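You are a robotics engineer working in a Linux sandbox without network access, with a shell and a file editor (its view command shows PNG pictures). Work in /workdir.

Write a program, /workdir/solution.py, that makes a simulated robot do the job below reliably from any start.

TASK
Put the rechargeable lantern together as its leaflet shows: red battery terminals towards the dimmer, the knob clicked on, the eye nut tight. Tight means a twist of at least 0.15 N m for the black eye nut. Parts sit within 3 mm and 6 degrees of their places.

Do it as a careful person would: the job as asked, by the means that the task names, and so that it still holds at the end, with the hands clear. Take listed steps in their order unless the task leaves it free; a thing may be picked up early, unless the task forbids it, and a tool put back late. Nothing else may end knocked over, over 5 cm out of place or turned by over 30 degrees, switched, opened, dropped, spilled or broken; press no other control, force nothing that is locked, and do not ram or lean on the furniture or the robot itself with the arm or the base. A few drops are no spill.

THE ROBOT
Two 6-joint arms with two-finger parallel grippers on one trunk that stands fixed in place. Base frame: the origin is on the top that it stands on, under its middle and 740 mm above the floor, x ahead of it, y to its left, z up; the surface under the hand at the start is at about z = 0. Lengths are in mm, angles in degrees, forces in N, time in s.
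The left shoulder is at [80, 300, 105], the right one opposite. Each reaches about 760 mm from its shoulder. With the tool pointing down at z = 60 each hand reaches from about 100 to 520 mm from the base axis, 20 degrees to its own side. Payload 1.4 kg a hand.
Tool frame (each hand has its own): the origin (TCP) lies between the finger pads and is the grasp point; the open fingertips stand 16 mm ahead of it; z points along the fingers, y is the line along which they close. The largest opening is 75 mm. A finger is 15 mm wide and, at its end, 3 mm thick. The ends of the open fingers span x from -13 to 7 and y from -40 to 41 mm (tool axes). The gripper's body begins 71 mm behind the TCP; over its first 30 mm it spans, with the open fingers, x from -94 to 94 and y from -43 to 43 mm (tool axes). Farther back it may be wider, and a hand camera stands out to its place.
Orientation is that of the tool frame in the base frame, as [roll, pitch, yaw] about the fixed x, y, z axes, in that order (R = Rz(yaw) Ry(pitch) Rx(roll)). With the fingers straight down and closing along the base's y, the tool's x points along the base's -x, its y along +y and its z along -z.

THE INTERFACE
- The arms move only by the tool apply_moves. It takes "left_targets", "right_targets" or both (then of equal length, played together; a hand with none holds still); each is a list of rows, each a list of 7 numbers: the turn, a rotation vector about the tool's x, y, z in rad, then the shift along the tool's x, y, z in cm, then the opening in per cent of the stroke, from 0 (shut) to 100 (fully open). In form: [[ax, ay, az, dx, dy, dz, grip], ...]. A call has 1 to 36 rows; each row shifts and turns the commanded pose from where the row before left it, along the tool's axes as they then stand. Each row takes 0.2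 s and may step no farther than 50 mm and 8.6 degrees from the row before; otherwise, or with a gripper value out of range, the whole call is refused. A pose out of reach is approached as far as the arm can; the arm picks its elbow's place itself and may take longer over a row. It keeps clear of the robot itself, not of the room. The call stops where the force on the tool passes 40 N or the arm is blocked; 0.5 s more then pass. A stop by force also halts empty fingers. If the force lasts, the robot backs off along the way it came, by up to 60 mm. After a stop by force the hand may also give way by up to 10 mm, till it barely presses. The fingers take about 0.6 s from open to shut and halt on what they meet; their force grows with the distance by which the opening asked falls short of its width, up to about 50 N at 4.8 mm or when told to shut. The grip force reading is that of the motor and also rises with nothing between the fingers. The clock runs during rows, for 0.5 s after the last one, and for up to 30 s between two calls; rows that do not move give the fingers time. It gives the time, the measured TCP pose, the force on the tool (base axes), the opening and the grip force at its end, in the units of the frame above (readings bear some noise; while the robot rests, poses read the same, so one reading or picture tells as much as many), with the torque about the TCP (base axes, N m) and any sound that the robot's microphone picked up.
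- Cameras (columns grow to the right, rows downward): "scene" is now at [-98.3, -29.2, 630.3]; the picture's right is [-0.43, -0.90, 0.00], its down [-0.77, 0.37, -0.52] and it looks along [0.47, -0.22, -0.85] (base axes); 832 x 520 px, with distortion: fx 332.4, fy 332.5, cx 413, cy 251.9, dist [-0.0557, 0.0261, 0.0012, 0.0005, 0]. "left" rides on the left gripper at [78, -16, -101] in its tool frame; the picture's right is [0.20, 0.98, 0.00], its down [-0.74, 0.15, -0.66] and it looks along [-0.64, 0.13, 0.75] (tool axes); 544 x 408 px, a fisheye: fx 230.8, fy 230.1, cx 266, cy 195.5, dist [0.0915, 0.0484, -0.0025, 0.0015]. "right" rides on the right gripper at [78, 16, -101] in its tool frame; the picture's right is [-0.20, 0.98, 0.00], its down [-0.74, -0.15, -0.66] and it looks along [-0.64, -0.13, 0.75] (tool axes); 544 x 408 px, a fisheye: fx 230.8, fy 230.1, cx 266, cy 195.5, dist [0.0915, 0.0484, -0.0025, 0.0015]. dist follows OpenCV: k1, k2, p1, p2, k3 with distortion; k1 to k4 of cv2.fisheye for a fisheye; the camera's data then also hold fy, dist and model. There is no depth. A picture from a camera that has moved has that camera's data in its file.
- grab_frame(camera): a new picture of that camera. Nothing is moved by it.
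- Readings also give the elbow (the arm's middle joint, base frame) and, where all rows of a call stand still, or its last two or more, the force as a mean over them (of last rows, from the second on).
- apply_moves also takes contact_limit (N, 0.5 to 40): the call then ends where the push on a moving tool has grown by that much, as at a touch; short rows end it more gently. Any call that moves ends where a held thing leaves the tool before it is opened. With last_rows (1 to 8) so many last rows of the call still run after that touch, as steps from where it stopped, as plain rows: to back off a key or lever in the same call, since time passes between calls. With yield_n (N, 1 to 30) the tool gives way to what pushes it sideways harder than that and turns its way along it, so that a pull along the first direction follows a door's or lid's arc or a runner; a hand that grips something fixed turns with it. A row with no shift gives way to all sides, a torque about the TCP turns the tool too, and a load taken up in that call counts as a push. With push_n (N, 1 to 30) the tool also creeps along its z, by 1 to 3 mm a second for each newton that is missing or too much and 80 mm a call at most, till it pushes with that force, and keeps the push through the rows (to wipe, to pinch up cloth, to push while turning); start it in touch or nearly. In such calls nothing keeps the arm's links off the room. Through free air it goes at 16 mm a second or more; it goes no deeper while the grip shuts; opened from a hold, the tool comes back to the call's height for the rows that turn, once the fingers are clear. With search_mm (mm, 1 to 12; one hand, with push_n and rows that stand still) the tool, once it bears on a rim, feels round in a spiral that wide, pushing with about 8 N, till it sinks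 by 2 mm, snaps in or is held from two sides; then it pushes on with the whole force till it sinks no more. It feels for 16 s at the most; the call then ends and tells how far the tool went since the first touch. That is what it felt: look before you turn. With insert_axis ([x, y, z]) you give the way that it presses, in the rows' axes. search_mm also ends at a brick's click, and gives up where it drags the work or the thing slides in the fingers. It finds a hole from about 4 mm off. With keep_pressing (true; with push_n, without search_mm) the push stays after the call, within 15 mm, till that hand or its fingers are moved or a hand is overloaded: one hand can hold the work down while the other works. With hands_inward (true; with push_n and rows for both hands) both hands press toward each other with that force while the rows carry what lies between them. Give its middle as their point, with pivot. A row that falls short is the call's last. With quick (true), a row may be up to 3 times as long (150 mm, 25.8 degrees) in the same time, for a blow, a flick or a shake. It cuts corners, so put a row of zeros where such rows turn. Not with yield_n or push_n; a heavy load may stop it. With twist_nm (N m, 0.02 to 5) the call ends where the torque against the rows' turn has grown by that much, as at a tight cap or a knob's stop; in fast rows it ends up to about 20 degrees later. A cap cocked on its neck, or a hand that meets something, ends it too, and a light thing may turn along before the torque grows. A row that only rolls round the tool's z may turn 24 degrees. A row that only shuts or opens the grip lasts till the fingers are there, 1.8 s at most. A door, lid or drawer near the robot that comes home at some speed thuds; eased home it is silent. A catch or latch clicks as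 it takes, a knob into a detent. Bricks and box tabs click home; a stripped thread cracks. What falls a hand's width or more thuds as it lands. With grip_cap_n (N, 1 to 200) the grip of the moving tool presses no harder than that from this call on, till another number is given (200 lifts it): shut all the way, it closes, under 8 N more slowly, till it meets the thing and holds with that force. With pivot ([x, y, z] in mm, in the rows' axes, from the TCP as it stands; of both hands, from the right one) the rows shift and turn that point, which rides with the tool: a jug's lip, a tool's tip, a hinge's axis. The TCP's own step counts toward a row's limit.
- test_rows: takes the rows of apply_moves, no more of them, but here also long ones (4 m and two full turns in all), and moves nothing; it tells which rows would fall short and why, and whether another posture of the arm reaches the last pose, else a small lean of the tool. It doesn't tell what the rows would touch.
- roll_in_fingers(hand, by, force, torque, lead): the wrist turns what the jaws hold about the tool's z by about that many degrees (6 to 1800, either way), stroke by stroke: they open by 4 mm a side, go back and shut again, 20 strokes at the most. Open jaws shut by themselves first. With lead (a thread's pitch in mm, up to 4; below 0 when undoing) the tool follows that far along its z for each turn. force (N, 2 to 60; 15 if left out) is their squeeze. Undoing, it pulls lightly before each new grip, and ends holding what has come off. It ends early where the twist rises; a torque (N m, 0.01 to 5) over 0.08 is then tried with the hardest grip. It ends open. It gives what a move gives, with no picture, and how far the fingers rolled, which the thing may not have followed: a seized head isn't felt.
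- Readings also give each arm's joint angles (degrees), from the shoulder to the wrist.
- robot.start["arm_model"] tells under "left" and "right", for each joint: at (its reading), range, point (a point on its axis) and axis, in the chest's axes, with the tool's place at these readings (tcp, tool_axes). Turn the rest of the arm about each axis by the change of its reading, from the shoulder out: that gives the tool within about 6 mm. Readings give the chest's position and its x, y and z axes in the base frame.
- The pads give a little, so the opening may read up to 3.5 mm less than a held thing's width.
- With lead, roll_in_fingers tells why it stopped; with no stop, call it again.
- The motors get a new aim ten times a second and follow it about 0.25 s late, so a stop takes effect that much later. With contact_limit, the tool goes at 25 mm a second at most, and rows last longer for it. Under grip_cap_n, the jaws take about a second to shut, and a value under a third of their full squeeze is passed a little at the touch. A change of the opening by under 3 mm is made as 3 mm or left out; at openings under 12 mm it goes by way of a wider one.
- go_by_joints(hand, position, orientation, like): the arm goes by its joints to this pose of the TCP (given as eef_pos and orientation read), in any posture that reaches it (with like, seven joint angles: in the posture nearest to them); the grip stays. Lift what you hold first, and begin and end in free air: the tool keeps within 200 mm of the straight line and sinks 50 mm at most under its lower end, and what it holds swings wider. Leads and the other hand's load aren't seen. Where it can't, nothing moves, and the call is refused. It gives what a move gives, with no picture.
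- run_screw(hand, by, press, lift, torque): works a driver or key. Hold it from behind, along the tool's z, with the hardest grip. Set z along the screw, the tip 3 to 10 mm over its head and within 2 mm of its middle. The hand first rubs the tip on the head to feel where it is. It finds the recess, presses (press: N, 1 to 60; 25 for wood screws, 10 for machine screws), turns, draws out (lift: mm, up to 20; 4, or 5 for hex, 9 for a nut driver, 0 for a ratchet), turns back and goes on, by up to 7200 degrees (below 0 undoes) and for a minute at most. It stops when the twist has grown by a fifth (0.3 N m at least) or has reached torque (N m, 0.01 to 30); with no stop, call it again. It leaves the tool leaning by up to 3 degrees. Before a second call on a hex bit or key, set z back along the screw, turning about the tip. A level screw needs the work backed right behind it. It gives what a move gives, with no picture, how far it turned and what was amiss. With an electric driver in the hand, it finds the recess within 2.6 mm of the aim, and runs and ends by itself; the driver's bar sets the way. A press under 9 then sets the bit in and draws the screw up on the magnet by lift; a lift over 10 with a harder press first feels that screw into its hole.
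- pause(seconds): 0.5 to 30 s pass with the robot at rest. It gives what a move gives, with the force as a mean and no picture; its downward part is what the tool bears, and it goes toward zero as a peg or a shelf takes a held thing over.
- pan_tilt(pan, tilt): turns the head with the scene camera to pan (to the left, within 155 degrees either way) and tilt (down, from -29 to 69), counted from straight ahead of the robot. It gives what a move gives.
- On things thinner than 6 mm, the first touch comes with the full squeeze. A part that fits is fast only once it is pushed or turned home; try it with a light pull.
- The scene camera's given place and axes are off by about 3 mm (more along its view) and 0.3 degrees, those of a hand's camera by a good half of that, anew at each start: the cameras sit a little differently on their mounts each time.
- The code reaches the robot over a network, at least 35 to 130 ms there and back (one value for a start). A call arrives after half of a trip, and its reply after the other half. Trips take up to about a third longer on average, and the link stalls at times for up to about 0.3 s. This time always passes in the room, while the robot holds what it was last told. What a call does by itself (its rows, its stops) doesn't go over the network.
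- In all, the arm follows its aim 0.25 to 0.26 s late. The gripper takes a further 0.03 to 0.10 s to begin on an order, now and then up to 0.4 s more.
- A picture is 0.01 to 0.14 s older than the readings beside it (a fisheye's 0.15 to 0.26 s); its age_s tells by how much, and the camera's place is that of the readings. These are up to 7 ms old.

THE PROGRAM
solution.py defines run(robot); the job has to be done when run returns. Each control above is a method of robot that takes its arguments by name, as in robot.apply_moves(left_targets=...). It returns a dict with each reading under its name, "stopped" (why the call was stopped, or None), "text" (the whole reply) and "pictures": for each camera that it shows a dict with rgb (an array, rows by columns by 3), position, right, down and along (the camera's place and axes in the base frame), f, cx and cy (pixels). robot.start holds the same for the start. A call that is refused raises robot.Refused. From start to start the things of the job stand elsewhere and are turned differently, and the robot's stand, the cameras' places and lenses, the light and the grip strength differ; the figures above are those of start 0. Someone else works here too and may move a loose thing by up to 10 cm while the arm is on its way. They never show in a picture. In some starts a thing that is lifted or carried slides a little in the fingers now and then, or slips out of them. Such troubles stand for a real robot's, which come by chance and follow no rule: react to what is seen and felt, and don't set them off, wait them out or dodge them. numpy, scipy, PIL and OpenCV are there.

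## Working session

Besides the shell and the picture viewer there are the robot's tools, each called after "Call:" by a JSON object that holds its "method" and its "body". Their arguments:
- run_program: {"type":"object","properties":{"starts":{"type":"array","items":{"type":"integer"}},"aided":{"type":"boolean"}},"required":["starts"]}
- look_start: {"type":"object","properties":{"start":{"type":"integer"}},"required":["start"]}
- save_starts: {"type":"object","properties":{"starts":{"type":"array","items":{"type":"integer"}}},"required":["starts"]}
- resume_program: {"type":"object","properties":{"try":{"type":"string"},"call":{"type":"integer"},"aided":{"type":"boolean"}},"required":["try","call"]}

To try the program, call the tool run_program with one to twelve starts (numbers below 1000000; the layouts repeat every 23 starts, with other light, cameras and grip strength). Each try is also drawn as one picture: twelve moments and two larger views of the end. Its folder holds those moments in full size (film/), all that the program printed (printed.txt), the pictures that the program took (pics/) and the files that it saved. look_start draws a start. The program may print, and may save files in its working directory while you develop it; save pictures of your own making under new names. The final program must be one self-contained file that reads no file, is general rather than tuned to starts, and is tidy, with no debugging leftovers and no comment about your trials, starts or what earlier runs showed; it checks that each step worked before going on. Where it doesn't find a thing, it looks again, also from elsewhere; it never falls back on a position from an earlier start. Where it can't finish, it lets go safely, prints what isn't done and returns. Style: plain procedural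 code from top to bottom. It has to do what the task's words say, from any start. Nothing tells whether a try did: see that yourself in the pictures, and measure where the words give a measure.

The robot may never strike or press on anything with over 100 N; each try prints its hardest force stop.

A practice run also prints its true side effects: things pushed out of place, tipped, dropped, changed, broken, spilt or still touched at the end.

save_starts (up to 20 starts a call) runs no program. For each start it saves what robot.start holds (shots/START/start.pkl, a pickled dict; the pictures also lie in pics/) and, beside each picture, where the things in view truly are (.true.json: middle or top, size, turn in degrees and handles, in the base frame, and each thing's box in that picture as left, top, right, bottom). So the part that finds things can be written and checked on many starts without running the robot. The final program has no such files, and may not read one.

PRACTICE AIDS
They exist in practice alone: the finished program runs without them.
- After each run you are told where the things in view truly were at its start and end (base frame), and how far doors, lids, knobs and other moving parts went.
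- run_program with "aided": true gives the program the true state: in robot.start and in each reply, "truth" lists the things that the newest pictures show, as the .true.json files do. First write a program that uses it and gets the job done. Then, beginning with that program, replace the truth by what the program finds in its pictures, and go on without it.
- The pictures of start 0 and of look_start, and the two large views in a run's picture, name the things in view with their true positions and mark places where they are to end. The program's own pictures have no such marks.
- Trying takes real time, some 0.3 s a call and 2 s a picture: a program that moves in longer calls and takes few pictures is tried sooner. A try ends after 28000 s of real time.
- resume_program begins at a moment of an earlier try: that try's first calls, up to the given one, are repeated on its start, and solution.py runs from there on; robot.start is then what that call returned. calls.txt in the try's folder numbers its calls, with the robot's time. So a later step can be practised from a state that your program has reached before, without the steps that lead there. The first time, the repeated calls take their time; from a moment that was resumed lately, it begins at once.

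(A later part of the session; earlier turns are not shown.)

```bash
cd /workdir/dev; for s in 47 50 56 65 66; do echo "== $s"; grep -E "PRINT|!!" ../runs/020_start$s/log.txt | cut -c1-220 | sed 's/  */ /g' | head -22; done; SKIP='park\(|-> True $|look\(|travel\(.*miss|sight\(.*-> True|^  File|^ |locate\(|back_off|examine\(|place_part\(|approach_seat\(|seat\(|errors|pick\(|glide|battery' W=230 ./lg 20_50 170 356
```

```text
== 47
[ 285] !! heard: snap
[ 304] PRINT Trying again: the reflector cannot be seated as it is held.
[ 780] PRINT Trying again: the nut is not on the rod.
[ 864] PRINT Trying again: the nut does not show.
[ 989] PRINT Trying again: the nut does not show.
[1102] PRINT Trying again: the nut does not show.
[1246] PRINT Trying again: the nut does not show.
[1372] PRINT Trying again: the nut does not show.
[1498] PRINT Trying again: the nut does not show.
[1632] PRINT Trying again: the nut does not show.
[1758] PRINT Trying again: the nut does not show.
[1764] PRINT Stopped, as too many mishaps. Not done: nut.
== 50
[ 304] !! heard: snap
[ 386] PRINT Trying again: the base does not show.
[ 427] PRINT Trying again: the base does not show.
[ 464] PRINT Trying again: the base does not show.
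[ 502] PRINT Trying again: the base does not show.
[ 548] PRINT Trying again: the left hand cannot reach that far.
[ 598] PRINT Trying again: the right hand cannot reach that far.
[ 633] PRINT Trying again: the base does not show.
[ 664] PRINT Stopped, as too many mishaps. Not done: column, globe, hood, nut.
== 56
[ 110] !! left hand out of reach, approached as far as the arm can: row 4 (row 4: the arm would meet the robot's body; short by 7.0 mm and 0.0 degrees)
[ 112] !! left hand out of reach, approached as far as the arm can: row 1 (row 1: the arm would meet the robot's body; short by 4.0 mm and 0.0 degrees)
[ 113] !! left hand out of reach, approached as far as the arm can: row 2 (row 2: the arm would meet the robot's body; short by 3.0 mm and 0.0 degrees)
[ 115] !! left hand out of reach, approached as far as the arm can: row 2 (row 2: the arm would meet the robot's body; short by 4.0 mm and 0.0 degrees)
[ 120] PRINT Trying again: the fingers did not close on the second battery.
[ 127] !! left hand out of reach, approached as far as the arm can: row 1 (row 1: joint 4 at its end (1 is at the shoulder); short by 9.0 mm and 1.0 degrees)
[ 130] !! left hand out of reach, approached as far as the arm can: row 1 (row 1: joint 4 at its end (1 is at the shoulder); short by 26.0 mm and 4.0 degrees)
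[ 132] !! left hand out of reach, approached as far as the arm can: row 1 (row 1: joint 4 at its end (1 is at the shoulder); short by 31.0 mm and 2.0 degrees)
[ 133] !! left hand out of reach, approached as far as the arm can: row 1 (row 1: joint 4 at its end (1 is at the shoulder); short by 32.0 mm and 1.0 degrees)
[ 134] !! left hand out of reach, approached as far as the arm can: row 1 (row 1: joint 4 at its end (1 is at the shoulder); short by 30.0 mm and 1.0 degrees)
[ 135] !! left hand out of reach, approached as far as the arm can: row 1 (row 1: joint 4 at its end (1 is at the shoulder); short by 30.0 mm and 1.0 degrees)
[ 137] !! left hand out of reach, approached as far as the arm can: row 1 (row 1: joint 4 at its end (1 is at the shoulder); short by 31.0 mm and 2.0 degrees)
[ 138] !! left hand out of reach, approached as far as the arm can: row 1 (row 1: joint 4 at its end (1 is at the shoulder); short by 39.0 mm and 2.0 degrees)
[ 139] !! left hand out of reach, approached as far as the arm can: row 1 (row 1: joint 4 at its end (1 is at the shoulder); short by 40.0 mm and 2.0 degrees)
[ 140] !! left hand out of reach, approached as far as the arm can: row 1 (row 1: joint 4 at its end (1 is at the shoulder); short by 42.0 mm and 2.0 degrees)
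[ 142] PRINT Trying again: the fingers did not close on the second battery.
[ 146] !! left hand out of reach, approached as far as the arm can: row 1 (row 1: joint 4 at its end (1 is at the shoulder); short by 40.0 mm and 2.0 degrees)
[ 154] !! left hand out of reach, approached as far as the arm can: row 5 (row 5: the arm would meet the robot's body; short by 8.0 mm and 0.0 degrees)
[ 159] !! left hand out of reach, approached as far as the arm can: row 5 (row 5: the arm would meet the robot's body; short by 8.0 mm and 0.0 degrees)
[ 164] PRINT Trying again: the fingers did not close on the second battery.
[ 171] !! left hand out of reach, approached as far as the arm can: row 1 (row 1: joint 4 at its end (1 is at the shoulder); short by 12.0 mm and 1.0 degrees)
[ 174] !! left hand out of reach, approached as far as the arm can: row 1 (row 1: joint 4 at its end (1 is at the shoulder); short by 24.0 mm and 4.0 degrees)
== 65
[ 95] PRINT Trying again: the first battery cannot be seated as it is held.
[ 156] PRINT Trying again: the first battery cannot be seated as it is held.
[ 505] !! heard: snap
[ 528] !! left hand out of reach, approached as far as the arm can: row 4 (row 4: the arm would meet the robot's body; short by 4.0 mm and 0.0 degrees)
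[ 529] !! left hand out of reach, approached as far as the arm can: row 1 (row 1: the arm would meet the robot's body; short by 5.0 mm and 1.0 degrees)
[ 530] !! left hand out of reach, approached as far as the arm can: row 1 (row 1: the arm would meet the robot's body; short by 4.0 mm and 1.0 degrees)
[ 531] !! left hand out of reach, approached as far as the arm can: row 2 (row 2: the arm would meet the robot's body; short by 4.0 mm and 0.0 degrees)
[ 533] PRINT Trying again: the fingers did not close on the reflector.
[ 551] !! left hand out of reach, approached as far as the arm can: row 3 (row 3: the arm would meet the robot's body; short by 3.0 mm and 0.0 degrees)
[ 552] !! left hand out of reach, approached as far as the arm can: row 1 (row 1: the arm would meet the robot's body; short by 10.0 mm and 1.0 degrees)
[ 553] !! left hand out of reach, approached as far as the arm can: row 1 (row 1: the arm would meet the robot's body; short by 9.0 mm and 1.0 degrees)
[ 555] PRINT Trying again: the fingers did not close on the reflector.
[ 572] !! left hand out of reach, approached as far as the arm can: row 6 (row 6: the arm would meet the robot's body; short by 8.0 mm and 1.0 degrees)
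[ 577] PRINT Trying again: the fingers did not close on the reflector.
[ 599] PRINT Trying again: the fingers did not close on the reflector.
[ 621] PRINT Trying again: the fingers did not close on the reflector.
[ 643] PRINT Trying again: the fingers did not close on the reflector.
[ 665] PRINT Trying again: the fingers did not close on the reflector.
[ 687] PRINT Trying again: the fingers did not close on the reflector.
[ 709] PRINT Trying again: the fingers did not close on the reflector.
[ 731] PRINT Trying again: the fingers did not close on the reflector.
[ 737] PRINT Stopped, as too many mishaps. Not done: reflector, column, globe, hood, nut.
== 66
[ 180] !! left hand out of reach, approached as far as the arm can: row 22 (row 22: the arm would meet the other arm; short by 12.0 mm and 1.0 degrees)
[ 182] !! left hand out of reach, approached as far as the arm can: row 1 (row 1: the arm would meet the other arm; short by 22.0 mm and 2.0 degrees)
[ 183] !! left hand out of reach, approached as far as the arm can: row 1 (row 1: the arm would meet the other arm; short by 32.0 mm and 2.0 degrees)
[ 184] !! left hand out of reach, approached as far as the arm can: row 1 (row 1: the arm would meet the other arm; short by 27.0 mm and 2.0 degrees)
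[ 185] !! left hand out of reach, approached as far as the arm can: row 1 (row 1: the arm would meet the other arm; short by 31.0 mm and 2.0 degrees)
[ 187] !! left hand out of reach, approached as far as the arm can: row 1 (row 1: the arm would meet the other arm; short by 30.0 mm and 2.0 degrees)
[ 188] !! left hand out of reach, approached as far as the arm can: row 1 (row 1: the arm would meet the other arm; short by 33.0 mm and 1.0 degrees)
[ 189] !! left hand out of reach, approached as far as the arm can: row 1 (row 1: the arm would meet the other arm; short by 31.0 mm and 1.0 degrees)
[ 190] !! left hand out of reach, approached as far as the arm can: row 1 (row 1: the arm would meet the other arm; short by 28.0 mm and 1.0 degrees)
[ 192] PRINT Trying again: the fingers did not close on the dimmer.
[ 196] !! left hand out of reach, approached as far as the arm can: row 1 (row 1: the arm would meet the other arm; short by 27.0 mm and 1.0 degrees)
[ 199] !! left hand out of reach, approached as far as the arm can: row 7 (row 7: the arm would meet the other arm; short by 7.0 mm and 1.0 degrees)
[ 206] PRINT Trying again: the robot refused a move: row 12 steps farther than a row can; nothing moved.
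[ 210] !! left hand out of reach, approached as far as the arm can: row 11 (row 11: the arm would meet the other arm; short by 32.0 mm and 5.0 degrees)
[ 213] !! left hand out of reach, approached as far as the arm can: row 1 (row 1: the arm would meet the other arm; short by 35.0 mm and 7.0 degrees)
[ 214] !! left hand out of reach, approached as far as the arm can: row 16 (row 16: joint 4 at its end (1 is at the shoulder); short by 15.0 mm and 3.0 degrees)
[ 222] !! left hand out of reach, approached as far as the arm can: row 2 (row 2: joint 4 at its end (1 is at the shoulder); short by 8.0 mm and 4.0 degrees)
[ 225] !! left hand out of reach, approached as far as the arm can: row 26 (row 26: joint 4 at its end (1 is at the shoulder); short by 17.0 mm and 2.0 degrees)
[ 226] !! left hand out of reach, approached as far as the arm can: row 1 (row 1: joint 4 at its end (1 is at the shoulder); short by 12.0 mm and 2.0 degrees)
[ 230] !! left hand out of reach, approached as far as the arm can: row 10 (row 10: the arm would meet the robot's body; short by 14.0 mm and 3.0 degrees)
[ 256] !! left hand out of reach, approached as far as the arm can: row 3 (row 3: the arm would meet the other arm; short by 22.0 mm and 5.0 degrees)
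[ 356] !! left hand out of reach, approached as far as the arm can: row 14 (row 14: joint 4 at its end (1 is at the shoulder); short by 11.0 mm and 1.0 degrees)
[ 171] sink(left,<379.9,-23.4,33.8,25>,4,2.5) -> True h 4.7
[ 171] -> <379.9,-23.4,33.8,25> 
[ 172] sink(left,<379.9,-23.4,33.8,25>,-2.5) -> False h 0.1
[ 172] -> 0.0 
[ 174] set_gap(left,28.1) gap 27.7 force 0.1
[ 179] sight(left,base) -> False m0.09 <382.7,6.6,0.1,116>
[ 179] plan_part(dimmer,10)
[ 179] -> (left,(2,2,15),None) tilt -50
[ 180] set_gap(left,26.5) gap 27.7 force 0.0
[ 184] settle(left,<454.8,153.2,67.5,-174>,1.5) err [ 0.69 -0.12 -0.52] [-0.17 -0.17 -0.01]
[ 187] settle(left,<454.8,153.1,42.5,-174>,0.7) err [-0.49 -0.3 0.37] [ 0.07 -0.12 -0.15]
[ 188] refine(left,dimmer,6) -> True q0.89 s3 <461.1,153.8,-0.0,36>
[ 189] set_gap(left,0){'grip_cap_n': 35} gap 12.6 force 30.0
[ 191] check_hold(left,dimmer) -> True q0.90 s3 d[-0.07 0.34 0.4 0.54 0.59 -0.16] held [29.51 0.42 30.92] mid [458.58 153.73 76.11] yaw 36 tilt 1.4 TRUE [457.0, 152.0, 76.0] -145.0 1
[ 193] check_hold(left,dimmer) -> True q0.86 s1 d[-0.04 0.01 -0.11 -0.06 -0.37 0.1 ] held [29.62 0.41 30.96] mid [418.11 23.71 78.16] yaw -64 tilt 0.4 TRUE [416.0, 26.0, 80.0] 116.0 1
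[ 194] -> 180.0 
[ 198] settle(left,<417.3,28.4,60.3,87>,1.5,[30, 1, 31]) err [-0.18 0.37 -0.89] [ 0.06 0.14 -0.02]
[ 199] refine(left,dimmer) -> True q0.66 s1 d[ 0.08 -0.05 0.06 0.06 0.1 0.12] [32.15 0.7 33.72]
[ 199] refine(left,base) -> True q0.88 s3 <382.5,6.7,0.1,116>
[ 203] settle(left,<417.2,28.7,59.3,87>,0.8,[30, 1, 31]) err [-0.38 0.49 0.17] [-0.21 0.05 0.02]
[ 204] sink(left,<417.2,28.7,46.3,87>,13){'slack': 5} -> True h 12.3
[ 204] feel_in(left,dimmer,<417.2,28.7,46.3,87>,10,False)
[ 208] sink(left,<417.2,28.7,46.3,87>,4,2.5) -> True h 5.0
[ 208] -> <417.2,28.7,46.3,87> 
[ 209] sink(left,<417.2,28.7,46.3,87>,-2.5) -> True h -1.2
[ 209] -> 180.0 
[ 209] release(left,dimmer,base,<0.0,-38.0,4.0,180>,45)
[ 211] set_gap(left,19.1) gap 19.6 force 0.1
[ 214] refine(left,dimmer,5) -> True q0.53 s2 [ -0.2 -38.46 4.59] tilt [-0.1 0.05]
[ 214] TRUTH [('tern base', [379.0, 7.0, 79.0], 115.0, 0, [0.0, 159.0]), ('er switch', [414.0, 24.0, 31.0], 116.0, 0, [4.0, 58.0])]
[ 216] refine(left,dimmer) -> True q0.56 s0 [ -0.15 -38.61 4.65] tilt [-0.1 0.18]
[ 216] plan_part(deck,10)
[ 216] -> (left,(0,18,26),None) tilt 30
[ 217] set_gap(left,40) gap 39.5 force 0.0
[ 221] settle(left,<315.6,238.5,65.4,-89>,1.5) err [-1.08 -0.61 -0.07] [-0.05 0.16 -0.17]
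[ 223] settle(left,<316.1,238.5,40.4,-89>,0.7) err [0.48 0.43 0.04] [ 0.11 -0.11 -0.03]
[ 224] refine(left,deck,6) -> True q0.98 s3 <316.2,231.9,0.0,11>
[ 225] set_gap(left,0){'grip_cap_n': 35} gap 26.6 force 32.7
[ 227] check_hold(left,deck) -> True q0.94 s0 d[ 0.13 -0.06 -0.29 0.01 0.21 0.06] held [-13.98 -0.16 37.58] mid [316.38 232.67 70.02] yaw 11 tilt 0.6 TRUE [318.0, 234.0, 71.0] 10.0 0
[ 230] check_hold(left,deck) -> True q0.89 s0 d[ 0.04 0.01 -0.04 -0.02 -0.06 0.18] held [-14.01 -0.2 37.61] mid [282.31 57.9 177.56] yaw 117 tilt 1.5 TRUE [276.0, 60.0, 175.0] 115.0 2
[ 231] refine(left,dimmer) -> True q0.63 s0 [ -0.18 -38.57 4.63] tilt [-0.03 0.18]
[ 232] -> 0.0 
[ 235] settle(left,<377.5,4.5,180.7,16>,1.5,[-14, 0, 38]) err [-0.18 -0.2 -0.99] [ 0.13 -0.06 0.28]
[ 236] refine(left,deck) -> True q0.94 s0 d[ 0.02 0.01 0.02 -0.03 0.1 0.02] [-11.65 0. 40.15]
[ 236] refine(left,base) -> False None <383.3,6.7,0.0,116>
[ 236] settle(left,<377.6,4.4,179.7,16>,0.8,[-14, 0, 38]) err [-0.36 0.08 -0.04] [-0.05 -0.06 0.25]
[ 236] sink(left,<377.6,4.4,63.7,16>,116){'slack': 5} -> True h 116.0
[ 236] feel_in(left,deck,<377.6,4.4,63.7,16>,113,False)
[ 240] sink(left,<377.6,4.4,63.7,16>,107,2.5) -> True h 109.1
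[ 240] -> <377.6,4.4,63.7,16> 
[ 252] sink(left,<377.6,4.4,63.7,16>,16){'slack': 5} -> True h 17.0
[ 252] feel_in(left,deck,<377.6,4.4,63.7,16>,13,True)
[ 255] sink(left,<377.6,4.4,63.7,16>,7,2.5) -> False h 12.0
[ 259] sink(left,<377.6,4.5,63.7,15>,7,2.5) -> True h 9.1
[ 259] -> <377.6,4.5,63.7,15> 
[ 260] sink(left,<377.6,4.5,63.7,15>,-2.5) -> False h 3.6
[ 260] -> 0.0 
[ 260] release(left,deck,base,<0.0,0.0,24.0,0>,139.5)
[ 262] set_gap(left,33.1) gap 32.5 force 0.1
[ 265] refine(left,deck,5) -> True q0.97 s0 [ 0.09 -0.04 24.05] tilt [0.04 0.26]
[ 265] TRUTH [('tern base', [379.0, 7.0, 79.0], 115.0, 0, [0.0, 159.0]), ('tern deck', [380.0, 7.0, 42.0], 115.0, 0, [24.0, 59.0])]
[ 267] plan_part(knob,10)
[ 267] -> (left,(0,15,2),None) tilt 15
[ 268] set_gap(left,29.8) gap 29.7 force 0.1
[ 272] settle(left,<262.8,100.5,44.7,20>,1.5) err [-0.29 0.37 -0.84] [-0.09 -0.09 -0.03]
[ 277] settle(left,<262.8,100.5,19.7,20>,0.7) err [-0.21 -0.3 0.21] [-0.14 0.01 0.17]
[ 278] refine(left,knob,6) -> True q0.92 s2 <267.0,102.1,0.0,0>
[ 279] set_gap(left,0){'grip_cap_n': 35} gap 15.7 force 30.0
[ 281] check_hold(left,knob) -> True q0.84 s0 d[-0.36 0.01 0.06 0.03 0.02 -0. ] held [-1.27 -0.12 20.81] mid [267.61 102.26 62.77] yaw -0 tilt 0.6 TRUE [265.0, 105.0, 63.0] -161.0 0
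[ 284] check_hold(left,knob) -> True q0.84 s0 d[ 0.09 0.03 -0. 0.04 -0.04 0.03] held [-1.17 -0.11 20.84] mid [418. 22.12 86.13] yaw -134 tilt 0.2 TRUE [415.0, 24.0, 89.0] 66.0 1
[ 285] -> 110.0 
[ 287] settle(left,<419.2,26.2,81.5,-115>,1.5,[-1, 0, 21]) err [ 0.87 -0.39 -0.08] [0.08 0.21 0.04]
[ 288] refine(left,knob) -> True q0.84 s0 d[ 0.01 -0.02 0.04 -0.06 -0.13 0. ] [ 1.25 0.14 23.34]
[ 288] refine(left,base) -> True q0.94 s7 <383.0,5.9,0.0,116>
[ 292] settle(left,<419.0,26.3,80.4,-115>,0.8,[-1, 0, 21]) err [-1.04 -0.95 -1.49] [-0.24 0.07 0.13]
[ 292] sink(left,<419.0,26.3,68.4,-115>,12){'slack': 5} -> True h 10.5
[ 292] feel_in(left,knob,<419.0,26.3,68.4,-115>,9,False)
[ 294] sink(left,<419.0,26.3,68.4,-115>,3,2.5) -> False h 8.1
[ 298] sink(left,<419.5,26.4,68.4,-115>,3,2.5) -> True h 2.2
[ 298] -> <419.5,26.4,68.4,-115> 
[ 299] sink(left,<419.5,26.4,68.4,-115>,-2.5) -> True h -0.3
[ 299] -> 110.0 
[ 299] press_till_click(left,21)
[ 304] !! heard: snap
[ 305] release(left,knob,base,<0.0,-38.0,48.0,110>,28)
[ 307] set_gap(left,22.2) gap 21.8 force 0.0
[ 310] refine(left,knob,5) -> True q0.88 s1 [ 0.11 -37.51 48.13] tilt [ 0.09 -0.02]
[ 310] TRUTH [('tern base', [379.0, 7.0, 79.0], 115.0, 0, [0.0, 159.0]), ('mmer knob', [414.0, 23.0, 56.0], 65.0, 0, [48.0, 63.0])]
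[ 315] sight(right,column) -> False m0.14 <513.8,-377.6,0.0,0>
[ 315] plan_part(reflector,10)
[ 315] -> (right,(0,17,8),None) tilt 25
[ 316] set_gap(right,57) gap 57.1 force 0.1
[ 319] settle(right,<498.4,-199.8,41.4,80>,1.5) err [ 0.31 -0.26 0.55] [-0.24 -0.15 -0.1 ]
[ 324] settle(right,<498.4,-199.8,16.4,80>,0.7) err [1.69 0.96 0.69] [-0.33 0.28 -0.22]
[ 325] refine(right,reflector,6) -> True q0.90 s4 <499.5,-193.7,0.1,0>
[ 326] set_gap(right,0){'grip_cap_n': 35} gap 42.6 force 33.1
[ 328] check_hold(right,reflector) -> True q0.90 s4 d[ 0.59 0.45 0.62 -0.27 0.32 -0.02] held [-2.45 0.49 16.71] mid [ 499.18 -193.73 59.06] yaw -0 tilt 0.5 TRUE [493.0, -194.0, 58.0] 7.0 0
[ 331] check_hold(right,reflector) -> True q0.90 s2 d[-0.05 0.14 0.17 0.54 -0.01 -0.01] held [-2.25 0.42 16.61] mid [383.81 3.79 169.55] yaw -94 tilt 0.6 TRUE [377.0, 8.0, 166.0] -87.0 1
[ 332] -> 150.0 
[ 336] settle(right,<378.5,7.3,77.9,-13>,1.5,[-3, 0, 16]) err [-0.63 -0.2 -0.83] [-0.03 -0.06 -0.1 ]
[ 337] refine(right,reflector) -> True q0.92 s0 d[ 0.03 0.02 0.07 0.12 0.04 -0.04] [-1.12 0.15 20.23]
[ 337] refine(right,base) -> True q0.88 s1 <382.5,6.0,0.0,116>
[ 341] settle(right,<378.5,7.4,76.9,-13>,0.8,[-3, 0, 16]) err [ 1.57 -0.29 0.88] [ 0.17 -0.07 -0.09]
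[ 342] sink(right,<378.5,7.4,62.9,-13>,14){'slack': 5} -> True h 13.6
[ 342] feel_in(right,reflector,<378.5,7.4,62.9,-13>,11,False)
[ 346] sink(right,<378.5,7.4,62.9,-13>,5,2.5) -> True h 5.5
[ 346] -> <378.5,7.4,62.9,-13> 
[ 347] sink(right,<378.5,7.4,62.9,-13>,4.0) -> True h 4.0
[ 347] -> 150.0 
[ 347] release(right,reflector,base,<0.0,0.0,47.0,150>,116.5)
[ 349] set_gap(right,49.1) gap 45.4 force 0.0
[ 352] sight(right,base) -> False m0.29 <382.5,6.0,0.0,116>
[ 352] sight(right,base){'far': True} -> False m0.32 q0.20 s1 <382.5,6.0,0.0,116>
[ 352] refine(right,reflector,5) -> False q0.02 s0 [ 0. 0. 47.] tilt [0. 0.]
[ 352] -> False 
[ 354] sight(right,base) -> False m0.62 q0.39 s175 q0.32 s6 <382.5,5.9,0.0,116>
[ 354] sight(right,base){'far': True} -> False m0.66 q0.49 s5 <382.5,5.9,0.0,116>
[ 354] refine(right,reflector,5) -> False q0.34 s0 [-0. -0. 47.] tilt [-0. 0.]
[ 354] -> False 
[ 356] sight(right,base) -> False m0.33 q0.08 s67 q0.10 s0 <382.5,6.0,0.0,116>
[ 356] sight(right,base){'far': True} -> False m0.74 q0.48 s30 q0.48 s30 <382.5,6.0,0.0,116>
[ 356] refine(right,reflector,5) -> False q0.25 s7 [ 0. 0. 47.] tilt [ 0. -0.]
[ 356] -> False 
```

```bash
cd /workdir/dev; S='park\(|-> True $|look\(|travel\(.*miss|sight\(.*-> True|^  File|^ |locate\(|back_off|examine\(|place_part\(|approach_seat\(|seat\(|errors|pick\(|set_gap|settle'; SKIP="$S" W=210 ./lg 20_47 25 135 | grep -v "refine.*first battery) "; echo; SKIP="$S" W=210 ./lg 20_65 160 330 | grep -v "refine.*first battery) " | head -120
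```

```text
[ 28] plan_base()
[ 28] TRUTH [('tern base', [329.0, -145.0, 79.0], -38.0, 0, [0.0, 159.0])]
[ 30] plan_part(first battery,10)
[ 30] -> (right,(3,15,18),None) tilt 15
[ 41] refine(right,first battery,6) -> True q0.81 s2 <181.7,-76.0,0.0,-179>
[ 44] check_hold(right,first battery) -> True q0.72 s1 d[-0.33 0.17 -0.32 0.1 -0.04 -0.08] held [-5.14 0.17 36.08] mid [182.89 -78.52 71.56] yaw 180 tilt 0.3 TRUE [184.0, -77.0, 71.0] -179.0 0
[ 47] check_hold(right,first battery) -> True q0.80 s7 d[ 6.61 -0.26 -3.88 -0.29 -13.66 0.84] held [-12.53 -0.09 38.11] mid [ 352.12 -164.49 62.53] yaw -38 tilt 14.0 TRUE [355.0, -157.0, 64.0] -38.0 3
[ 48] -> 0.0 
[ 50] refine(right,base) -> True q0.84 s8 <324.5,-148.5,0.1,-39>
[ 54] glide(right,<351.9,-167.3,56.8,141>,4){'free': False} err [-0.34 0.67 0.21] [ 0.1 0.16 -0.12]
[ 54] sink(right,<351.9,-167.3,43.8,141>,13){'slack': 5} -> True h 13.2
[ 54] feel_in(right,first battery,<351.9,-167.3,43.8,141>,10,False)
[ 55] glide(right,<351.9,-167.3,54.5,141>,4){'free': False} err [-0.77 -0.62 0.51] [0.21 0.16 0.24]
[ 56] glide(right,<351.9,-167.3,52.0,141>,4){'free': False} err [-1.67 0.08 1.51] [ 0.26 0.17 -0.02]
[ 57] glide(right,<351.9,-167.3,49.5,141>,4){'free': False} err [-0.8 -0.33 2.59] [0.11 0.07 0.06]
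[ 57] sink(right,<351.9,-167.3,43.8,141>,4,2.5) -> False h 8.3
[ 59] glide(right,<351.9,-166.8,49.1,141>,4){'free': False} err [-0.56 -0.5 2.17] [-0.08 -0.03 0.07]
[ 61] glide(right,<351.6,-167.8,48.7,141>,4){'free': False} err [0.01 0.17 1.28] [-0.09 -0.03 -0.11]
[ 62] glide(right,<351.6,-167.8,47.8,141>,4){'free': False} err [0.1 0.17 2.06] [-0.13 -0.13 0.15]
[ 62] sink(right,<351.6,-167.8,43.8,141>,4,2.5) -> True h 6.1
[ 62] -> <351.6,-167.8,43.8,141> 
[ 63] glide(right,<351.6,-167.8,41.8,141>,4){'free': False} err [-0.1 0.37 7.1 ] [-0.33 0.07 0.16]
[ 63] sink(right,<351.6,-167.8,43.8,141>,-2.5) -> False h 5.2
[ 63] -> 0.0 
[ 63] release(right,first battery,base,<26.0,3.0,4.5,0>,45)
[ 68] refine(right,first battery,5) -> False q0.46 s43 [26. 3. 4.5] tilt [ 0. -0.]
[ 68] -> False 
[ 70] refine(right,first battery,5) -> False q0.23 s5 [26. 3. 4.5] tilt [ 0. -0.]
[ 70] -> False 
[ 72] refine(right,first battery,5) -> True q0.52 s27 [23.86 2.83 3.68] tilt [-0.81 0.29]
[ 72] TRUTH [('tern base', [328.0, -145.0, 79.0], -38.0, 0, [0.0, 159.0]), ('e battery', [352.0, -161.0, 24.0], -38.0, 35, [4.0, 45.0]), ('e battery', [227.0, -248.0, 17.0], 114.0, 0, [0.0, 35.0])]
[ 74] plan_part(second battery,10)
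[ 74] -> (right,(3,19,0),None) tilt 35
[ 82] refine(right,second battery,6) -> True q0.95 s2 <221.3,-250.2,-0.1,113>
[ 85] check_hold(right,second battery) -> True q0.96 s4 d[ 0.66 -0.96 -0.67 -0.28 0.17 0.16] held [-14.44 0.96 33.98] mid [ 222.03 -250.54 69.04] yaw 113 tilt 1.0 TRUE [228.0, -248.0, 68.0] 113.0 1
[ 89] check_hold(right,second battery) -> True q0.95 s1 d[ 0.03 -0.35 -0.04 -0.48 0.04 0.22] held [-14.44 1.31 34.03] mid [ 302.41 -131.09 63.76] yaw -39 tilt 2.2 TRUE [307.0, -127.0, 62.0] -38.0 1
[ 90] -> 0.0 
[ 92] refine(right,second battery) -> True q0.96 s1 d[-0.03 -0.21 0.06 -0.31 0.06 0.11] [-15.66 -1.11 37.43]
[ 92] refine(right,base) -> True q0.81 s4 <324.1,-148.9,0.1,-39>
[ 97] glide(right,<300.1,-124.5,54.0,-40>,4){'free': False} err [ 0.07 -0.52 -0.18] [-0.08 0.06 -0. ]
[ 97] sink(right,<300.1,-124.5,41.0,-40>,13){'slack': 5} -> True h 12.8
[ 97] feel_in(right,second battery,<300.1,-124.5,41.0,-40>,10,False)
[ 98] glide(right,<300.1,-124.5,51.3,-40>,4){'free': False} err [0.41 1.65 1.47] [ 0.51 -0.11 0.17]
[ 99] glide(right,<300.1,-124.5,48.8,-40>,4){'free': False} err [0.64 0.02 0.6 ] [ 0.39 -0.11 0.34]
[ 100] glide(right,<300.1,-124.5,46.3,-40>,4){'free': False} err [0.27 0.91 2.01] [ 0.49 -0.1 0.34]
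[ 101] glide(right,<300.1,-124.5,45.0,-40>,4){'free': False} err [0.65 0.4 3.23] [ 0.34 -0.1 0.42]
[ 101] sink(right,<300.1,-124.5,41.0,-40>,4,2.5) -> False h 7.2
[ 103] glide(right,<300.0,-124.1,45.2,-40>,4){'free': False} err [-0.08 0.26 2.16] [ 0.08 -0.04 -0.08]
[ 105] glide(right,<299.7,-125.1,44.8,-40>,4){'free': False} err [-0.09 1.51 0.81] [ 0.12 -0.03 0. ]
[ 106] glide(right,<299.7,-125.1,45.0,-40>,4){'free': False} err [0.17 0.22 0.72] [ 0.07 -0.03 0.09]
[ 106] sink(right,<299.7,-125.1,41.0,-40>,4,2.5) -> True h 4.7
[ 106] -> <299.7,-125.1,41.0,-40> 
[ 107] glide(right,<299.7,-125.1,38.5,-40>,4){'free': False} err [0.64 0.26 2.75] [ 0.15 -0.12 0.26]
[ 107] sink(right,<299.7,-125.1,41.0,-40>,-2.5) -> False h 0.2
[ 107] -> 0.0 
[ 107] release(right,second battery,base,<-26.0,3.0,4.5,0>,45)
[ 112] refine(right,second battery,5) -> True q0.90 s5 [-26.27 2.95 4.94] tilt [ 0.67 -0.01]
[ 112] TRUTH [('tern base', [328.0, -145.0, 79.0], -38.0, 0, [0.0, 159.0]), ('e battery', [353.0, -161.0, 24.0], -38.0, 35, [4.0, 45.0]), ('e battery', [310.0, -127.0, 23.0], -38.0, 1, [6.0, 41.0])]
[ 114] plan_part(dimmer,10)
[ 114] -> (left,(1,10,9),<140.0,0.0,0.0,0>) tilt -10
[ 119] refine(left,second battery) -> True q0.56 s0 [-26.26 3.01 5.23] tilt [ 0.72 -0.15]
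[ 125] refine(left,second battery) -> True q0.52 s1 [-26.32 3.07 5.29] tilt [ 0.74 -0.42]
[ 127] -> False 
[ 129] plan_part(dimmer,10)
[ 129] -> (left,(1,10,9),<140.0,0.0,0.0,0>) tilt -10
[ 132] refine(left,second battery) -> True q0.60 s2 [-26.3 3.17 5.4 ] tilt [ 0.66 -0.71]
[ 134] refine(left,second battery) -> True q0.77 s1 [-26.28 3.25 5.47] tilt [ 0.58 -0.86]

[ 161] check_hold(right,first battery) -> True q0.77 s3 d[-0.15 0.35 0.14 0.31 0.45 -0.17] held [ 8.04 -0.88 36.35] mid [ 354.78 -183.52 68.94] yaw 0 tilt 1.7 TRUE [353.0, -182.0, 71.0] 0.0 1
[ 163] glide(right,<360.1,-194.1,32.5,90>,4){'free': False} err [-0.54 0.05 -0.66] [0.21 0.29 0.27]
[ 163] sink(right,<360.1,-194.1,34.5,90>,-2) -> True h -2.7
[ 163] release(right,first battery,None,<360.0,-180.0,0.0,0>,55)
[ 171] plan_part(first battery,38)
[ 171] -> (right,(1,12,27),None) tilt 0
[ 183] refine(right,first battery,6) -> True q0.81 s8 <361.0,-179.0,-0.0,-0>
[ 186] check_hold(right,first battery) -> True q0.71 s4 d[ 0.5 -0.48 -0.31 0.01 -0.85 -0.49] held [14.29 -0.5 34.17] mid [ 362.92 -177.82 71.71] yaw -0 tilt 1.1 TRUE [361.0, -178.0, 71.0] -1.0 0
[ 188] check_hold(right,first battery) -> True q0.83 s1 d[ 0.11 -0.07 0.02 0.04 -0.4 0.01] held [14.36 -0.6 34.15] mid [223.96 -48.95 68.13] yaw 92 tilt 0.8 TRUE [222.0, -49.0, 66.0] 92.0 2
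[ 189] -> 0.0 
[ 192] refine(right,base) -> True q0.87 s6 <231.8,-74.1,0.0,92>
[ 194] sink(right,<214.0,-48.6,39.0,2>,13){'slack': 5} -> True h 12.8
[ 194] feel_in(right,first battery,<214.0,-48.6,39.0,2>,10,False)
[ 195] glide(right,<214.0,-48.6,49.4,2>,4){'free': False} err [0.64 0.55 0.35] [ 0.18 0.16 -0.01]
[ 196] glide(right,<214.0,-48.6,46.9,2>,4){'free': False} err [-0.06 -0.18 0.54] [-0.11 -0.15 -0.02]
[ 197] glide(right,<214.0,-48.6,44.4,2>,4){'free': False} err [ 0.14 -0.18 3.04] [-0.12 -0.05 0.08]
[ 197] sink(right,<214.0,-48.6,39.0,2>,4,2.5) -> False h 8.4
[ 199] glide(right,<213.7,-48.9,44.4,2>,4){'free': False} err [-0.76 -1.02 2.98] [0.29 0.07 0.09]
[ 201] glide(right,<214.6,-48.5,44.4,2>,4){'free': False} err [-0.01 0.87 0.92] [ 0.19 0.17 -0.02]
[ 202] glide(right,<214.6,-48.5,43.0,2>,4){'free': False} err [0.29 0.34 0.77] [ 0.1 -0.14 0.08]
[ 202] sink(right,<214.6,-48.5,39.0,2>,4,2.5) -> True h 4.8
[ 202] -> <214.6,-48.5,39.0,2> 
[ 203] glide(right,<214.6,-48.5,36.5,2>,4){'free': False} err [-0.25 0.7 2.15] [ 0.1 0.17 -0.12]
[ 203] sink(right,<214.6,-48.5,39.0,2>,-2.5) -> True h -0.4
[ 203] -> 0.0 
[ 203] release(right,first battery,base,<26.0,3.0,4.5,0>,45)
[ 208] refine(right,first battery,5) -> False q0.95 s63 [26. 3. 4.5] tilt [-0. 0.]
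[ 208] sight(right,hood) -> False m0.23 <200.7,142.4,0.0,0>
[ 208] -> False 
[ 210] refine(right,first battery,5) -> True q0.78 s16 [27.37 2.88 4.4 ] tilt [-0.85 0.22]
[ 210] TRUTH [('tern base', [231.0, -74.0, 79.0], 91.0, 0, [0.0, 159.0]), ('e battery', [228.0, -48.0, 22.0], 91.0, 2, [4.0, 40.0]), ('e battery', [368.0, 632.0, 17.0], -77.0, 0, [0.0, 35.0])]
[ 214] plan_part(second battery,10)
[ 214] -> (left,(3,9,0),<140.0,40.0,0.0,70>) tilt -15
[ 224] refine(left,second battery,6) -> True q0.68 s10 <370.5,633.6,-0.0,-77>
[ 227] check_hold(left,second battery) -> True q0.72 s6 d[-0.23 -0.56 -0.18 -0.14 1.19 0.33] held [ 9.38 0.56 37.65] mid [371.37 634.14 70.71] yaw -77 tilt 1.4 TRUE [369.0, 632.0, 70.0] -77.0 0
[ 227] put_down(left,second battery,<140.0,40.0,0.0,70>)
[ 230] check_hold(left,second battery) -> True q0.72 s2 d[-0.06 -0.06 0.06 -0.13 0.5 0.05] held [ 9.3 0.62 37.61] mid [140.13 39.68 72.53] yaw 70 tilt 0.4 TRUE [141.0, 37.0, 71.0] 70.0 2
[ 235] glide(left,<139.4,39.7,37.0,70>,4){'free': False} err [ 1.16 -1.66 3.52] [-0.2 -0.26 0.03]
[ 235] sink(left,<139.4,39.7,38.7,70>,-2) -> False h 1.8
[ 235] release(left,second battery,None,<140.0,40.0,0.0,70>,55)
[ 238] -> False 
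[ 240] plan_part(second battery,24)
[ 240] -> (right,(3,2,18),None) tilt -50
[ 251] refine(right,second battery,6) -> True q0.59 s2 <141.0,36.9,0.0,69>
[ 254] check_hold(right,second battery) -> True q0.77 s3 d[ 0.24 -0.04 0.19 -0.05 -0.47 -0.94] held [21. -0.04 27.2 ] mid [142.28 36.22 70.99] yaw 68 tilt 0.4 TRUE [141.0, 33.0, 69.0] 70.0 1
[ 257] check_hold(right,second battery) -> True q0.71 s5 d[ 0.29 -0.08 -0.02 -0.12 -0.94 -0.23] held [20.82 -0.13 27.43] mid [ 231.88 -100.62 68.13] yaw 91 tilt 0.8 TRUE [231.0, -104.0, 68.0] 92.0 1
[ 258] -> 0.0 
[ 260] refine(right,second battery) -> True q0.63 s9 d[-0.38 0.19 -0.16 0.25 -0.33 -0.13] [22.06 -0.52 27.32]
[ 260] refine(right,base) -> True q0.88 s3 <232.5,-73.1,0.1,91>
[ 264] sink(right,<230.7,-105.0,38.5,-87>,13){'slack': 5} -> True h 11.7
[ 264] feel_in(right,second battery,<230.7,-105.0,38.5,-87>,10,False)
[ 265] glide(right,<230.7,-105.0,47.7,-87>,4){'free': False} err [2.29 0.51 0.55] [ 0.44 -0.06 -0.24]
[ 266] glide(right,<230.7,-105.0,45.2,-87>,4){'free': False} err [1.36 1.62 0.73] [-0.11 -0.16 -0.64]
[ 267] glide(right,<230.7,-105.0,42.7,-87>,4){'free': False} err [1.96 1.21 3.24] [ 0.14 -0.16 -0.51]
[ 267] sink(right,<230.7,-105.0,38.5,-87>,4,2.5) -> False h 7.5
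[ 269] glide(right,<230.4,-105.3,42.9,-87>,4){'free': False} err [2.35 1.26 2.8 ] [ 0.11 -0.16 -0.44]
[ 271] glide(right,<231.3,-104.9,42.8,-87>,4){'free': False} err [1.32 0.97 3.03] [ 0.29 -0.35 -0.65]
[ 273] glide(right,<230.1,-104.5,42.9,-87>,4){'free': False} err [2.28 0.49 2.72] [ 0.46 -0.17 -0.31]
[ 275] glide(right,<230.9,-105.9,42.8,-87>,4){'free': False} err [2.76 0.53 3.62] [-0.01 -0.08 -0.18]
[ 277] glide(right,<231.2,-104.1,42.9,-87>,4){'free': False} err [3.21 2.36 4.14] [ 0.44 -0.55 -0.79]
[ 279] glide(right,<229.6,-105.3,42.9,-87>,4){'free': False} err [1.86 2.34 2.81] [ 0.26 -0.66 -0.6 ]
[ 281] glide(right,<231.8,-105.5,42.9,-87>,4){'free': False} err [2.33 3.29 4.55] [ 0.28 -0.56 -0.66]
[ 283] glide(right,<230.2,-103.8,42.9,-87>,4){'free': False} err [1.86 0.88 2.6 ] [ 0.09 -0.09 -0.18]
[ 285] glide(right,<230.2,-106.2,42.9,-87>,4){'free': False} err [2.88 1.22 3.65] [ 0.31 -0.26 -0.52]
[ 287] glide(right,<232.0,-104.3,42.9,-87>,4){'free': False} err [0.32 0.54 3.6 ] [-0.01 -0.29 -0.2 ]
[ 289] glide(right,<229.3,-104.6,42.9,-87>,4){'free': False} err [2.12 1.09 3.1 ] [ 0.09 -0.17 -0.72]
[ 291] glide(right,<231.5,-106.3,43.0,-87>,4){'free': False} err [1.86 2.85 4.15] [ 0.21 -0.36 -0.79]
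[ 293] glide(right,<231.0,-103.4,43.0,-87>,4){'free': False} err [3.76 2.67 4.35] [ 0.6 -0.55 -0.99]
[ 295] glide(right,<229.4,-106.0,43.2,-87>,4){'free': False} err [2.32 2.65 3.06] [ 0.41 -0.46 -0.79]
[ 297] glide(right,<232.4,-105.2,43.3,-87>,4){'free': False} err [0.62 1.83 2.94] [-0.05 -0.28 -0.4 ]
[ 299] glide(right,<229.5,-103.6,43.3,-87>,4){'free': False} err [1.85 1.34 3.25] [ 0.43 -0.18 -0.59]
[ 301] glide(right,<230.7,-106.8,43.3,-87>,4){'free': False} err [3.37 4.06 4.01] [ 0.43 -0.55 -1.13]
[ 303] glide(right,<232.0,-103.6,43.4,-87>,4){'free': False} err [3.32 2.84 4.13] [ 0.33 -0.47 -0.86]
[ 305] glide(right,<228.7,-105.1,43.4,-87>,4){'free': False} err [2.29 2.17 2.89] [ 0.24 -0.18 -0.66]
[ 307] glide(right,<232.3,-106.2,43.4,-87>,4){'free': False} err [2.84 2.17 3.63] [ 0.44 -0.65 -0.94]
[ 309] glide(right,<230.4,-102.9,43.4,-87>,4){'free': False} err [1.04 0.82 2.09] [ 0.14 -0.19 -0.4 ]
[ 311] glide(right,<229.5,-106.7,43.4,-87>,4){'free': False} err [1.29 1.11 4.26] [ 0.16 -0.46 -1. ]
[ 313] glide(right,<232.8,-104.4,43.4,-87>,4){'free': False} err [0.71 2.56 4.1 ] [ 0.14 -0.68 -0.68]
[ 315] glide(right,<228.8,-103.9,43.5,-87>,4){'free': False} err [2.05 1.76 2.92] [ 0.43 -0.08 -0.66]
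[ 317] glide(right,<231.4,-107.1,43.4,-87>,4){'free': False} err [3.36 3.02 4.03] [ 0.45 -0.36 -1. ]
[ 319] glide(right,<231.6,-102.9,43.5,-87>,4){'free': False} err [3.07 1.63 3.83] [ 0.56 -0.56 -1. ]
[ 321] glide(right,<228.6,-105.9,43.5,-87>,4){'free': False} err [2.82 1.58 3.17] [ 0.39 -0.19 -0.34]
[ 323] glide(right,<233.0,-105.7,43.5,-87>,4){'free': False} err [ 0.53 -0.25 3.31] [-0.05 0.01 -0.27]
[ 325] glide(right,<229.5,-102.9,43.5,-87>,4){'free': False} err [1.05 1.16 1.97] [ 0.12 -0. -0.4 ]
[ 326] glide(right,<229.5,-102.9,43.0,-87>,4){'free': False} err [1.24 1.15 2. ] [ 0.27 -0.12 -0. ]
[ 327] glide(right,<229.5,-102.9,42.5,-87>,4){'free': False} err [1.34 0.94 2.03] [ 0.34 -0.12 0.06]
[ 327] sink(right,<229.5,-102.9,38.5,-87>,4,2.5) -> True h 6.0
[ 327] -> <229.5,-102.9,38.5,-87> 
[ 328] glide(right,<229.5,-102.9,36.5,-87>,4){'free': False} err [1.8 1.13 2.91] [ 0.39 -0.11 -0.07]
[ 328] sink(right,<229.5,-102.9,38.5,-87>,-2.5) -> False h 0.9
[ 328] -> 0.0 
[ 328] release(right,second battery,base,<-26.0,3.0,4.5,0>,45)
```

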